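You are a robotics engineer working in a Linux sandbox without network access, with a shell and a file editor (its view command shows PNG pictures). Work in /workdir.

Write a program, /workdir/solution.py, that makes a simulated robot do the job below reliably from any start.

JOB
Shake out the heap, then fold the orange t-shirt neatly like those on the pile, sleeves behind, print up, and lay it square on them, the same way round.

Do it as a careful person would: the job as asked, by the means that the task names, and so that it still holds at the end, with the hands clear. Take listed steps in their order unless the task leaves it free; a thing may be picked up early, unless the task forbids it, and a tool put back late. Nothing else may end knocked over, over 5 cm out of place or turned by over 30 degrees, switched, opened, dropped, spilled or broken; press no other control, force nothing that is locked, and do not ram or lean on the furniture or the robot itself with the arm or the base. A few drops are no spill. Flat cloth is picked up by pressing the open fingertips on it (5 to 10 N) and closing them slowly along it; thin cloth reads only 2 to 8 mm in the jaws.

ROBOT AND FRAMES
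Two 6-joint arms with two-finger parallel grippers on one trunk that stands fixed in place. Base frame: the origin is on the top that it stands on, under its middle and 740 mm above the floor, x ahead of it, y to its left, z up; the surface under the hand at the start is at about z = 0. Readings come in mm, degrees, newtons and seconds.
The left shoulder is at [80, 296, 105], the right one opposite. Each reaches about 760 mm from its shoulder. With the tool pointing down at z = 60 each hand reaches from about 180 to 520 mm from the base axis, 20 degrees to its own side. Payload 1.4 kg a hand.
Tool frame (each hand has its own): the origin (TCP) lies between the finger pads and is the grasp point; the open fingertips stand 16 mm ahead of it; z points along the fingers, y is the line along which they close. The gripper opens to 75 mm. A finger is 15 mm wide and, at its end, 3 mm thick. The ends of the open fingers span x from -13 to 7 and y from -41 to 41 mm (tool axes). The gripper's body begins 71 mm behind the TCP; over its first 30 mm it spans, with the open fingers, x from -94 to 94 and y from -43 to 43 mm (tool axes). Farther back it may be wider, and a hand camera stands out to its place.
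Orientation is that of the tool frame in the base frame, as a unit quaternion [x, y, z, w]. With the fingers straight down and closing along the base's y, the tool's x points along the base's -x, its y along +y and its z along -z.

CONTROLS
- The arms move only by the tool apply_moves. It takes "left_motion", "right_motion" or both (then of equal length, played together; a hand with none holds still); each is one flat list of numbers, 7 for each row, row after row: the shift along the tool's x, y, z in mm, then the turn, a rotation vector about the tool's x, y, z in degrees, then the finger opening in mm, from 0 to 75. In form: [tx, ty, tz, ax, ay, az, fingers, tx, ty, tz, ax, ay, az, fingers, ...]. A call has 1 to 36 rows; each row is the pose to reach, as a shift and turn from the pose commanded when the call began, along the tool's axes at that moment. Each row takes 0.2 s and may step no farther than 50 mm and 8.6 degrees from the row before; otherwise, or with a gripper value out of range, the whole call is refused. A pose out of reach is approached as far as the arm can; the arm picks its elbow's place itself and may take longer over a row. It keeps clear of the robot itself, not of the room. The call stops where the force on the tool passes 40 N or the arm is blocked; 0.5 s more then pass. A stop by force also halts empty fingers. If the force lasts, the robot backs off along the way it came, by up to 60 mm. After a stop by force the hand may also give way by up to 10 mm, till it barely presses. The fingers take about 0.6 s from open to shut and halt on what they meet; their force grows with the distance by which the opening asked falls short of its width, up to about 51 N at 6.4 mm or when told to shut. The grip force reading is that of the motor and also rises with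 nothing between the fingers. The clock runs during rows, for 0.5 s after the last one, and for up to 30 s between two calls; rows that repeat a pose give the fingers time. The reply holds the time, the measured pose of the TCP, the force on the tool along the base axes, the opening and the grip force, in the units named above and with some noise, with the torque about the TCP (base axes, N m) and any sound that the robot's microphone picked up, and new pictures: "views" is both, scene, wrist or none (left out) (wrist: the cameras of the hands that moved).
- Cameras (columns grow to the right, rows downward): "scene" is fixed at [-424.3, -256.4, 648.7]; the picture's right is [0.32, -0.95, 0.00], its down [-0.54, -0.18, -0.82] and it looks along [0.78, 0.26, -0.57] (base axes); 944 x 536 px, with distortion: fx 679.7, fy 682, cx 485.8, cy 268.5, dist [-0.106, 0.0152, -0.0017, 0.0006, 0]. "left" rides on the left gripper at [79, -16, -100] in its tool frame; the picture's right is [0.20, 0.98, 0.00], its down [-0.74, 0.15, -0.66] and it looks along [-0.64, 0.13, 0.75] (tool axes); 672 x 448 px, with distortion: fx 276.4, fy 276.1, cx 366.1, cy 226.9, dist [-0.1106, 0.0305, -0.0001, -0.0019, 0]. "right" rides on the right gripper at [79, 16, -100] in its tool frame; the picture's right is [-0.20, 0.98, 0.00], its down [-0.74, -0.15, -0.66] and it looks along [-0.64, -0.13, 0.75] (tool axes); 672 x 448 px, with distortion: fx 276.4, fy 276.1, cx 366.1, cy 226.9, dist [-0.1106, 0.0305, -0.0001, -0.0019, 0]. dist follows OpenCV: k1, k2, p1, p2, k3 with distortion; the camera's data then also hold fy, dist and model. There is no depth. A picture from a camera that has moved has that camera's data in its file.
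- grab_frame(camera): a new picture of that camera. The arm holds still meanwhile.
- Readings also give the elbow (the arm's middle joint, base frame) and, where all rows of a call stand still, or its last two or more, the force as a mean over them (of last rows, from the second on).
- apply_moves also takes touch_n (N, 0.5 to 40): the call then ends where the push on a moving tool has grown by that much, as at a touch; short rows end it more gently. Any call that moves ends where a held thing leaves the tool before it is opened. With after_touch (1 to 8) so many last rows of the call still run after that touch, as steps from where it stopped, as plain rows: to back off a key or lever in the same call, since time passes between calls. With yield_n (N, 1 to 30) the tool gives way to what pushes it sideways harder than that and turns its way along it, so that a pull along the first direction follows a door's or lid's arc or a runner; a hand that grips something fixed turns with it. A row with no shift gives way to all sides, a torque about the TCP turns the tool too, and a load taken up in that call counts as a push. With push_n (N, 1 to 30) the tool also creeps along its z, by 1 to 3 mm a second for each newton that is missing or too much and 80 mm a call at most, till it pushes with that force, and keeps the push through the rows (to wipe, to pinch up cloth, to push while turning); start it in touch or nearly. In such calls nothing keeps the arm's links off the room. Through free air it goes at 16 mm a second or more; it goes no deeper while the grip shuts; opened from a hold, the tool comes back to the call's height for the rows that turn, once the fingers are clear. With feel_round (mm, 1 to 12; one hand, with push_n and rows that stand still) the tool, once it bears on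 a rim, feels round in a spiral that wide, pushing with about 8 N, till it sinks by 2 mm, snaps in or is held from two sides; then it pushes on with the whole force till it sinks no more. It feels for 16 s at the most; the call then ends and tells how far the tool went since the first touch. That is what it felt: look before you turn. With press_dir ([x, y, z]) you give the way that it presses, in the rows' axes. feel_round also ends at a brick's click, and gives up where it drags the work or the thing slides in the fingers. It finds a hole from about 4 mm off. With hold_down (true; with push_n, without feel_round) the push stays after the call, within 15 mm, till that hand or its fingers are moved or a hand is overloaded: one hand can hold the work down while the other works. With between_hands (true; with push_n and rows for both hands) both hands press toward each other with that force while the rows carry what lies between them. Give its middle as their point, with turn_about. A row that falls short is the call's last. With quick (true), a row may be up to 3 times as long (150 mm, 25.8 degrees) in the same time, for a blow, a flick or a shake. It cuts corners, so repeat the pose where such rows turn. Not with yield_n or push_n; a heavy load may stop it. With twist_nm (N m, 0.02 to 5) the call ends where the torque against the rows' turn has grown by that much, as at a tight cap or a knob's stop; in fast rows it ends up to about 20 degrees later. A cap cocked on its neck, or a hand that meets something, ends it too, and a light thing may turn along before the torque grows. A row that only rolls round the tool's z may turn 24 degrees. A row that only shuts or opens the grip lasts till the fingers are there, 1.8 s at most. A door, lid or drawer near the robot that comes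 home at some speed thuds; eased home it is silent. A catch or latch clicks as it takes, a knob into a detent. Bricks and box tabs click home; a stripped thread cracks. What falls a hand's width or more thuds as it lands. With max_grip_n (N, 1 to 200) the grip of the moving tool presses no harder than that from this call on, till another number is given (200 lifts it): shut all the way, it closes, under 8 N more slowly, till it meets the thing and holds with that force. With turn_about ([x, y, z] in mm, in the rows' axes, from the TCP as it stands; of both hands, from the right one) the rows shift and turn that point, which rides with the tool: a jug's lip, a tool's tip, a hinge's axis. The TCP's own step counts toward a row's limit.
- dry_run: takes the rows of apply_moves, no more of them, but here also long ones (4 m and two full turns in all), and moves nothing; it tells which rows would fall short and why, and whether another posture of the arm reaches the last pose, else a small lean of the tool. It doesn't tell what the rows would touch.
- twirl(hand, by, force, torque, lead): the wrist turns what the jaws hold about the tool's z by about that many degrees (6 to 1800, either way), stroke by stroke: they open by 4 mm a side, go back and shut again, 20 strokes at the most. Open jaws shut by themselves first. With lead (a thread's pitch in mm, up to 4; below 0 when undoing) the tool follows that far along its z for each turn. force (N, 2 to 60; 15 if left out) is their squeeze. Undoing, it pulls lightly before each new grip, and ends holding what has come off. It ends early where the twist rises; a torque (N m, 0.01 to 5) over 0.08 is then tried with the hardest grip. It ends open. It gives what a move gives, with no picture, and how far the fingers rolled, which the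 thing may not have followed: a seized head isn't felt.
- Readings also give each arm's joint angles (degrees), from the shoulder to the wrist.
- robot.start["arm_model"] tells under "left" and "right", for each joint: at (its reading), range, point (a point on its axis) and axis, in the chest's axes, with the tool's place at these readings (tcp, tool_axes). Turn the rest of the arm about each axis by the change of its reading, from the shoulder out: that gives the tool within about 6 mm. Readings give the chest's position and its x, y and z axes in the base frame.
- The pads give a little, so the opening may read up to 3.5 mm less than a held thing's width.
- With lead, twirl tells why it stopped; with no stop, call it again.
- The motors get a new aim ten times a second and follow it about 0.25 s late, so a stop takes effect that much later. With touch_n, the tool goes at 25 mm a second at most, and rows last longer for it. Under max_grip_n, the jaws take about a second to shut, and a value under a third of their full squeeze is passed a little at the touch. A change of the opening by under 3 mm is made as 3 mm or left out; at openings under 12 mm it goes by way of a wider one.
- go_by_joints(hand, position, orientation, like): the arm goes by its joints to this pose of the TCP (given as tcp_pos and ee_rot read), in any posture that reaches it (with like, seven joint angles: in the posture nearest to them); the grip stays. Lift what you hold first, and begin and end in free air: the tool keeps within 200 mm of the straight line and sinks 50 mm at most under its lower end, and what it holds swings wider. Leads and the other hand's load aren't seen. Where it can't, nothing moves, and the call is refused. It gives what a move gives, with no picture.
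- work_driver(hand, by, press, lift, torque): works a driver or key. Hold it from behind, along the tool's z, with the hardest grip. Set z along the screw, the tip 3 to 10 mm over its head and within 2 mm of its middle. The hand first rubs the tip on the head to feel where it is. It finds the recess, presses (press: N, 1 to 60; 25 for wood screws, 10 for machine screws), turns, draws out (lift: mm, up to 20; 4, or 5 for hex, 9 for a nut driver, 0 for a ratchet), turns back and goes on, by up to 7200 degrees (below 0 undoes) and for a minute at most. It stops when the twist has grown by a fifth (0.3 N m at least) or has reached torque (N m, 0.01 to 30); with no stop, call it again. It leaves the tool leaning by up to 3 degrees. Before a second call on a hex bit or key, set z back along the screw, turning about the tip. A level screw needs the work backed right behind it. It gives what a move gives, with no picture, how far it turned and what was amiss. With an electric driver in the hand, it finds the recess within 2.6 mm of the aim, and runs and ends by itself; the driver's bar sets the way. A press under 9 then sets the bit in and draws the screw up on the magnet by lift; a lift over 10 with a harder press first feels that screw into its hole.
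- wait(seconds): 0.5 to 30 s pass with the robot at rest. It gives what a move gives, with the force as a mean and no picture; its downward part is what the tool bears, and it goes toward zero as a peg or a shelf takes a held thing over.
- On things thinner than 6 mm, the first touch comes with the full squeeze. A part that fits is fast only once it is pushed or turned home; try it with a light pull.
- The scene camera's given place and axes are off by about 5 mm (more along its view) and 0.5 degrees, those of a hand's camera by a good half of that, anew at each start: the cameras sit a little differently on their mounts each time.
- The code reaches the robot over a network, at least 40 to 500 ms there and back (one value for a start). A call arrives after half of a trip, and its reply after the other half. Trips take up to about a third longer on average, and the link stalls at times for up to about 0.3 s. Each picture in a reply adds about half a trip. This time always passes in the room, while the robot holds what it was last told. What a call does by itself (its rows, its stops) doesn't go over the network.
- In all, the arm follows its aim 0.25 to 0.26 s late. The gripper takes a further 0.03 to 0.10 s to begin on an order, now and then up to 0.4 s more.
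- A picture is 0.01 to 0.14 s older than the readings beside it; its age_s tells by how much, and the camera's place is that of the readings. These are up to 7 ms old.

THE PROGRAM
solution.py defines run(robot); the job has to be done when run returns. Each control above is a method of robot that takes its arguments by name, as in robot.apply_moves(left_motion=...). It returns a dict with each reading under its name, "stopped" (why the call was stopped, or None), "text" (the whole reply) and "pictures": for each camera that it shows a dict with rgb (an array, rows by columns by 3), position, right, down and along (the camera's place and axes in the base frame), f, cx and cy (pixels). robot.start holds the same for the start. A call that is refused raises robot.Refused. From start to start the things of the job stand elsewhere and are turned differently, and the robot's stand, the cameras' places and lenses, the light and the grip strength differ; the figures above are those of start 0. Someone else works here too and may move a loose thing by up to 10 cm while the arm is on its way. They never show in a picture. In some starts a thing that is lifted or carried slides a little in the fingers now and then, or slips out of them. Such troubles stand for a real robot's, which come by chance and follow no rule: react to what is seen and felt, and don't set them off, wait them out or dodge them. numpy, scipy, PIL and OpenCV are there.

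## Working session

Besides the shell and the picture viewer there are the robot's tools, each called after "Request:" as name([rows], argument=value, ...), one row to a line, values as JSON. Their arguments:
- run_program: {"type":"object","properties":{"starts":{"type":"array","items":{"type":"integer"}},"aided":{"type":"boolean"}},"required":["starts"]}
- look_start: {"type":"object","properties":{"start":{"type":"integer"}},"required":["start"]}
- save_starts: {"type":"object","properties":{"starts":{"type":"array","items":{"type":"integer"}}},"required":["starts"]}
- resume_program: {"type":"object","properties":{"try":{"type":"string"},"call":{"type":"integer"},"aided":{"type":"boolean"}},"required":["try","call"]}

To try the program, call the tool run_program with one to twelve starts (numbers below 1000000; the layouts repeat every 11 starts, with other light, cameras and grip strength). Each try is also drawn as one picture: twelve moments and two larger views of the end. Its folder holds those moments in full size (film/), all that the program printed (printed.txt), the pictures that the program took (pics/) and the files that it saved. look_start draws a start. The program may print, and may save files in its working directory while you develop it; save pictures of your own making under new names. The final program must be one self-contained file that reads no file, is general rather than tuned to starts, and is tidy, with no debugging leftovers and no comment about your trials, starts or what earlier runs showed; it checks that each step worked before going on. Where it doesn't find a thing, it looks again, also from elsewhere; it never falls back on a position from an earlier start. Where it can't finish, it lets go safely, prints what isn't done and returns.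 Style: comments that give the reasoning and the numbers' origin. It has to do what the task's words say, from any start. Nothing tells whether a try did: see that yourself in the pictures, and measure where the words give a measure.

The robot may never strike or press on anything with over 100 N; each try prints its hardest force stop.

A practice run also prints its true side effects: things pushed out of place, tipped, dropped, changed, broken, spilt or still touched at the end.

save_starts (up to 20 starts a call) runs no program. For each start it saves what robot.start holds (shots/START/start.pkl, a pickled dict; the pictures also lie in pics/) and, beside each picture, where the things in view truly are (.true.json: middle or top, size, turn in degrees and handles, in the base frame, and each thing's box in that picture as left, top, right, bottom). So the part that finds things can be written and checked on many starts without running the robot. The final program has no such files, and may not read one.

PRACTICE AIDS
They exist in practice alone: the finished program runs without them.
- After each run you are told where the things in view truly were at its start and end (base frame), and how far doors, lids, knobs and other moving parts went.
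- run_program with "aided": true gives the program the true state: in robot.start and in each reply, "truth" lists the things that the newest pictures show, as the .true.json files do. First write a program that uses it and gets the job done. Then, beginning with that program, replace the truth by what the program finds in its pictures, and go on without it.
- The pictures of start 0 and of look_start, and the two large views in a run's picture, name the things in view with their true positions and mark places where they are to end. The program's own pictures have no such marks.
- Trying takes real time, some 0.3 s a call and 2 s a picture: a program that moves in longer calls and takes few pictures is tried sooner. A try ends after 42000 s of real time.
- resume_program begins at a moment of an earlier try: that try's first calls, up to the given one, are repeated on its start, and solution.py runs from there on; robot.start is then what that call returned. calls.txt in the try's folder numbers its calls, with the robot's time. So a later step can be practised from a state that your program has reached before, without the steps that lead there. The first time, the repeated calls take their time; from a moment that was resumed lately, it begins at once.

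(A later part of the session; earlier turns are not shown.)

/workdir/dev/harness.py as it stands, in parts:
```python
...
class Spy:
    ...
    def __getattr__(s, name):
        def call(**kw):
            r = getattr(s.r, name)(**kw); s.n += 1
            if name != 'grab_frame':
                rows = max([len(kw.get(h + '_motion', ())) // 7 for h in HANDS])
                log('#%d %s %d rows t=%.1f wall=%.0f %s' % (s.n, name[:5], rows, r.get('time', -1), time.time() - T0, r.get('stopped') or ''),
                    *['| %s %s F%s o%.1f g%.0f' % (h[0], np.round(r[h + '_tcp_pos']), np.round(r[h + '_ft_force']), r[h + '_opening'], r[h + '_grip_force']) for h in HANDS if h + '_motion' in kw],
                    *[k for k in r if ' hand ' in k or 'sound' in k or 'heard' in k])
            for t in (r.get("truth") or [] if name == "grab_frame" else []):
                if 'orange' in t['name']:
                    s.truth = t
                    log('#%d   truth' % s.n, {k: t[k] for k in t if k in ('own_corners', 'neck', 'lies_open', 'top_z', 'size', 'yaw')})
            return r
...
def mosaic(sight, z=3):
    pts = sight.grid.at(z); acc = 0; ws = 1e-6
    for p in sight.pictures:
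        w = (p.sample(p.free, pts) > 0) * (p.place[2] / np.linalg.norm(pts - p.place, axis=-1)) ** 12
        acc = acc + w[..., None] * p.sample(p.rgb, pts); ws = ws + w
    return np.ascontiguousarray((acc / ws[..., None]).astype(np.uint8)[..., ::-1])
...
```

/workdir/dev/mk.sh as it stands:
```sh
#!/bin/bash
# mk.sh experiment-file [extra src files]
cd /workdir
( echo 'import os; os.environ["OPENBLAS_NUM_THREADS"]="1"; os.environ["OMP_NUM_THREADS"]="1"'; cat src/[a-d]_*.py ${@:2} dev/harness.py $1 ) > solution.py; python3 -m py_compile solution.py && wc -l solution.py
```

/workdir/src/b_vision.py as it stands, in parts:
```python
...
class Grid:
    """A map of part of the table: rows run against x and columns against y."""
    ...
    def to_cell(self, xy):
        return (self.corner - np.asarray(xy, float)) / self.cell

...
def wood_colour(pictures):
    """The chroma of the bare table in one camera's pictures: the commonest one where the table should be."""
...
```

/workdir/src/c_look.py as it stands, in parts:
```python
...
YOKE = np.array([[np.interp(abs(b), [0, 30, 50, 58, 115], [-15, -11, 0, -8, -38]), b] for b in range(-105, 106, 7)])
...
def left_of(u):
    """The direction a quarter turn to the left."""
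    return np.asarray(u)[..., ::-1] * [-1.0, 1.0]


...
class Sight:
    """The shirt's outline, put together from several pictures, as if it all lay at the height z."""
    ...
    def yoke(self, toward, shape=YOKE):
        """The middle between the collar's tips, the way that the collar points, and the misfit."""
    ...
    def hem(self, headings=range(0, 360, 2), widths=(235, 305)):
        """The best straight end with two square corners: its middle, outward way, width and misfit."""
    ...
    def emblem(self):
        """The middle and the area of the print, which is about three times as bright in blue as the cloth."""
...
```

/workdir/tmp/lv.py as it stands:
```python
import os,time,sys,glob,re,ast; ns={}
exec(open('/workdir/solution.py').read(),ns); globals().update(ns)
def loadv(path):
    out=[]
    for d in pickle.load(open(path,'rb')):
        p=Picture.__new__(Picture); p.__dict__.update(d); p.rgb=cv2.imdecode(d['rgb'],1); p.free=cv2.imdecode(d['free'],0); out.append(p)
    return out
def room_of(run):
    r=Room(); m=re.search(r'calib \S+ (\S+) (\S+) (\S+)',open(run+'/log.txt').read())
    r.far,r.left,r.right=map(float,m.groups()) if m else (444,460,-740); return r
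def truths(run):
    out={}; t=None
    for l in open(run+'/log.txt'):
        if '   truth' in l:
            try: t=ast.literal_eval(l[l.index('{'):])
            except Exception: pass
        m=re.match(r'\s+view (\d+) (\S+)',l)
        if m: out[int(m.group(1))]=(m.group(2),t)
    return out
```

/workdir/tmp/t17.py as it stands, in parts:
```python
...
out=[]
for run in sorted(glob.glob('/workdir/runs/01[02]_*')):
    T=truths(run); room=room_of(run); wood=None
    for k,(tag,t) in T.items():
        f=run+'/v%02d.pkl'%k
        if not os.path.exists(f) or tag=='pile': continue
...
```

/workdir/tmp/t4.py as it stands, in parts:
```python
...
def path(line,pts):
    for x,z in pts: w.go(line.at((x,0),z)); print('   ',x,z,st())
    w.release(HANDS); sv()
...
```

```bash
cd /workdir; cat > tmp/t18.py <<'EOF'
from lv import *
ims=[]
for run in sorted(glob.glob('/workdir/runs/01[02]_*')):
    T=truths(run); room=room_of(run); wood=None
    for k,(tag,t) in T.items():
        f=run+'/v%02d.pkl'%k
        if not os.path.exists(f) or tag=='pile': continue
        prev=T.get(k-1,('',))[0]
        if wood is not None and prev!='hem': continue
        ps=loadv(f)
        if wood is None: wood={p.hand:wood_colour([p]) for p in ps}; continue
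        for p in ps: p.wood=wood[p.hand]
        s=Sight(ps,room); 
        if s.area<70000: continue
        C=np.array(t['own_corners'])[:2,:2]; n=np.array(t['neck'][:2]); way=np.sign(n[0]-C[:,0].mean())
        top,u,mis=s.yoke(np.array([way,0.])); e,ea=s.emblem(); m,d,W,hm=s.hem(range(int(90+90*way)-30,int(90+90*way)+31,2))
        rel=(e-top)@np.array([u,left_of(u)]).T if ea>2500 else np.zeros(2)
        txt='%s %d y%.1f h%.1f W%d e%s'%(os.path.basename(run)[1:].replace('start',''),k,mis,hm,W,np.round(rel)); print(txt,np.round((n-top)@np.array([u,left_of(u)]).T))
        big=Sight.__new__(Sight); big.grid=Grid((30,470),(-260,260),1.6); big.pictures=ps; im=mosaic(big); px=lambda p: tuple(int(round(v)) for v in big.grid.to_cell(p)[::-1])
        cv2.polylines(im,[np.array([px(p) for p in top+YOKE@[u,left_of(u)]])],False,(255,255,0)); cv2.putText(im,txt,(2,12),0,.42,(0,255,255)); ims.append(im)
while len(ims)%6: ims.append(0*ims[0])
cv2.imwrite('a.png',np.vstack([np.hstack(ims[i:i+6]) for i in range(0,len(ims),6)]))
EOF
cd tmp; time python3 t18.py
```

```text
Traceback (most recent call last):
  File "/workdir/tmp/t18.py", line 16, in <module>
    top,u,mis=s.yoke(np.array([way,0.])); e,ea=s.emblem(); m,d,W,hm=s.hem(range(int(90+90*way)-30,int(90+90*way)+31,2))
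              ~~~~~~^^^^^^^^^^^^^^^^^^^^
  File "<string>", line 603, in yoke
ValueError: operands could not be broadcast together with shapes (7569,31,2) (2,31,2) 

real	0m0.949s
user	0m0.813s
sys	0m0.138s
```

View /workdir/tmp/a.png

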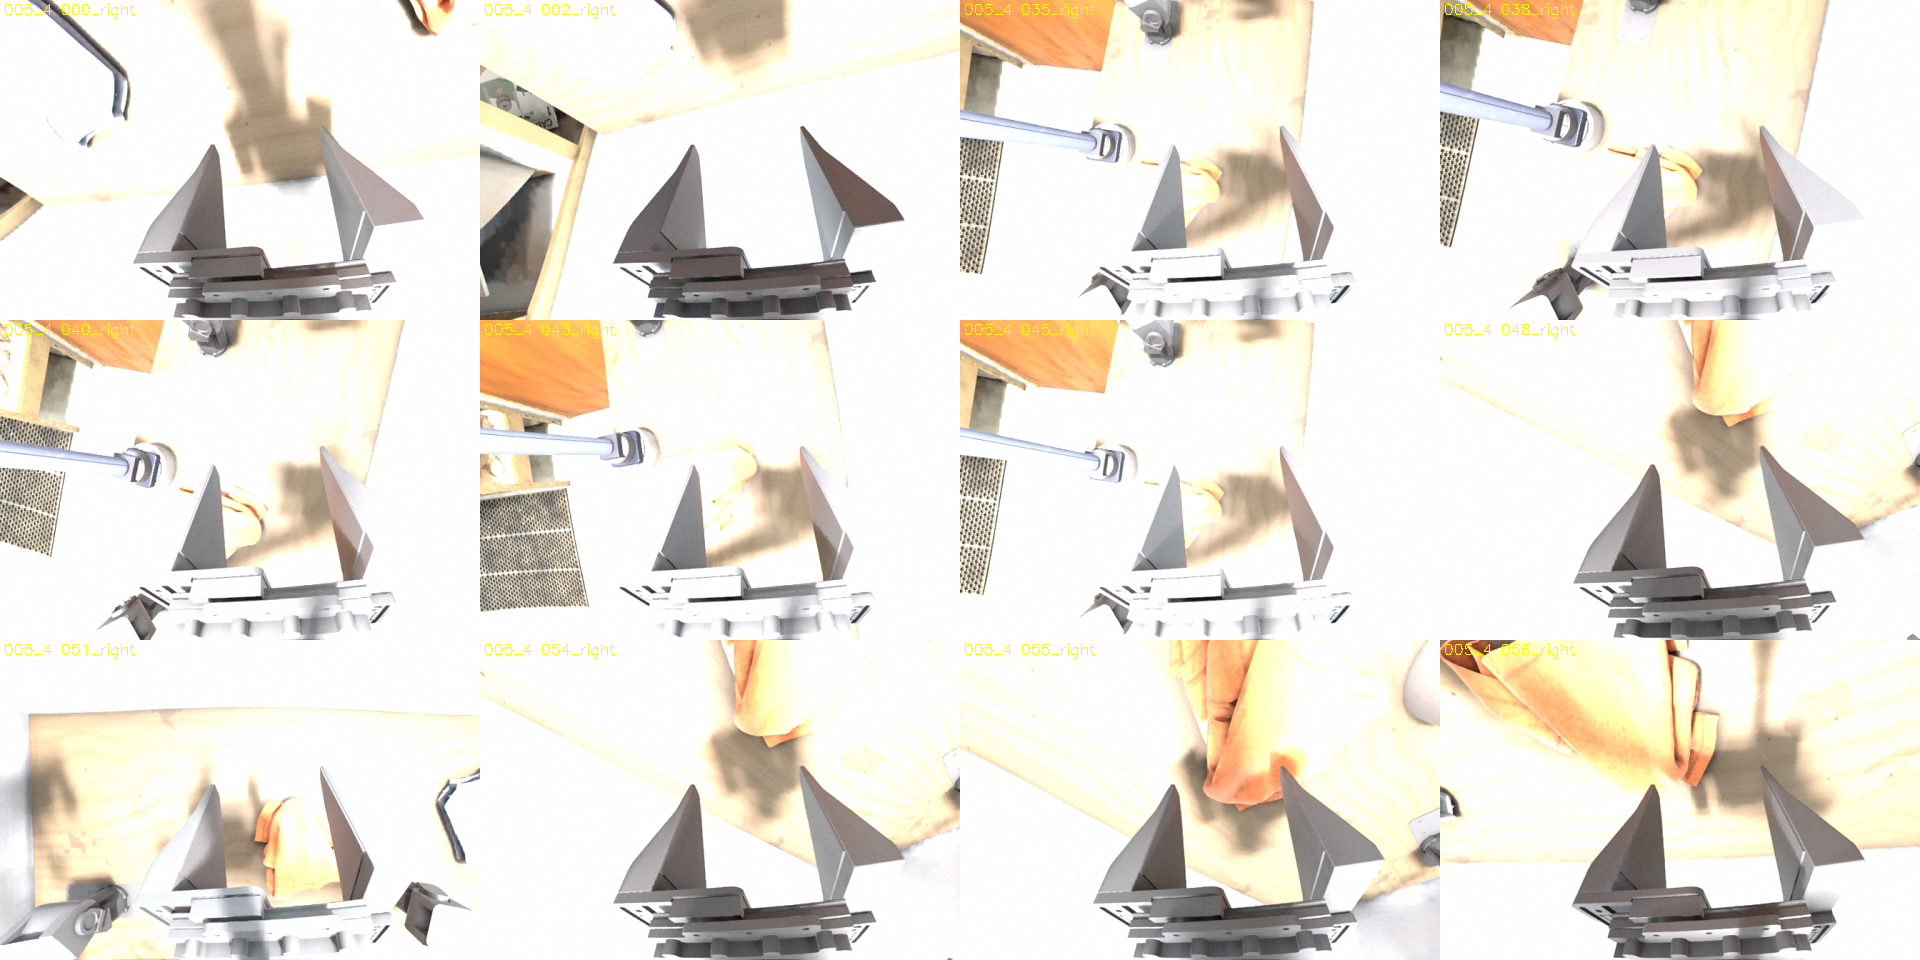

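```bash
cd /workdir; echo > dev/none.py; dev/mk.sh dev/none.py; cd tmp; time python3 t18.py
```

```text
889 solution.py
10_10 5 y2.7 h4.3 W278 e[-113.   -1.] [-16.   2.]
10_10 6 y2.0 h3.3 W283 e[-120.   -1.] [-18.   3.]
10_10 7 y4.0 h2.8 W287 e[-137.   79.] [-39. 102.]
10_10 8 y3.9 h2.5 W283 e[-134.   81.] [-38. 107.]
10_11 8 y4.1 h4.0 W277 e[-109.   19.] [-14.  21.]
10_13 6 y4.2 h2.8 W277 e[-82. -51.] [-41. -37.]
10_15 6 y5.0 h2.9 W282 e[0. 0.] [-55.  54.]
10_2 6 y5.6 h3.2 W278 e[0. 0.] [-17.   5.]
10_2 7 y3.8 h3.4 W280 e[0. 0.] [-27. -89.]
10_2 8 y4.4 h3.6 W278 e[0. 0.] [-20. -28.]
10_3 7 y2.9 h3.1 W282 e[-110.   19.] [-19.   4.]
10_3 8 y1.3 h3.1 W284 e[-121.    6.] [-15.   0.]
10_5 5 y4.7 h2.6 W278 e[0. 0.] [-48.  35.]
10_5 7 y5.6 h3.9 W286 e[0. 0.] [ -60. -171.]
10_7 5 y4.5 h2.4 W252 e[0. 0.] [-27. -33.]
10_8 7 y2.4 h5.5 W294 e[-100.  -13.] [-20.   6.]
10_9 6 y3.9 h2.7 W255 e[-99.  29.] [-20.   1.]
10_9 7 y1.6 h3.0 W281 e[-107.    8.] [-18.  -4.]
12_0 5 y4.1 h2.4 W293 e[-97.   4.] [-17.   7.]
12_11 7 y3.5 h2.3 W285 e[-108.   -8.] [-18.   0.]
12_13 6 y4.4 h3.0 W284 e[-104.    1.] [-11.  -6.]
12_15 5 y1.3 h3.8 W273 e[-127.    0.] [-14.   3.]
12_2 6 y2.1 h3.0 W288 e[-126.    6.] [-13.   3.]
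12_5 5 y2.1 h2.1 W286 e[-128.    5.] [-12.   4.]
12_6 7 y2.2 h3.2 W256 e[-106.    3.] [-16.  -2.]
12_7 6 y2.0 h2.6 W272 e[-124.    7.] [-12.  -1.]
12_8 6 y3.2 h2.9 W290 e[-132.  -58.] [ -35. -109.]
12_9 6 y4.3 h3.6 W296 e[-98. -13.] [-23.  -9.]
real	0m9.483s
user	0m8.295s
sys	0m1.420s
```

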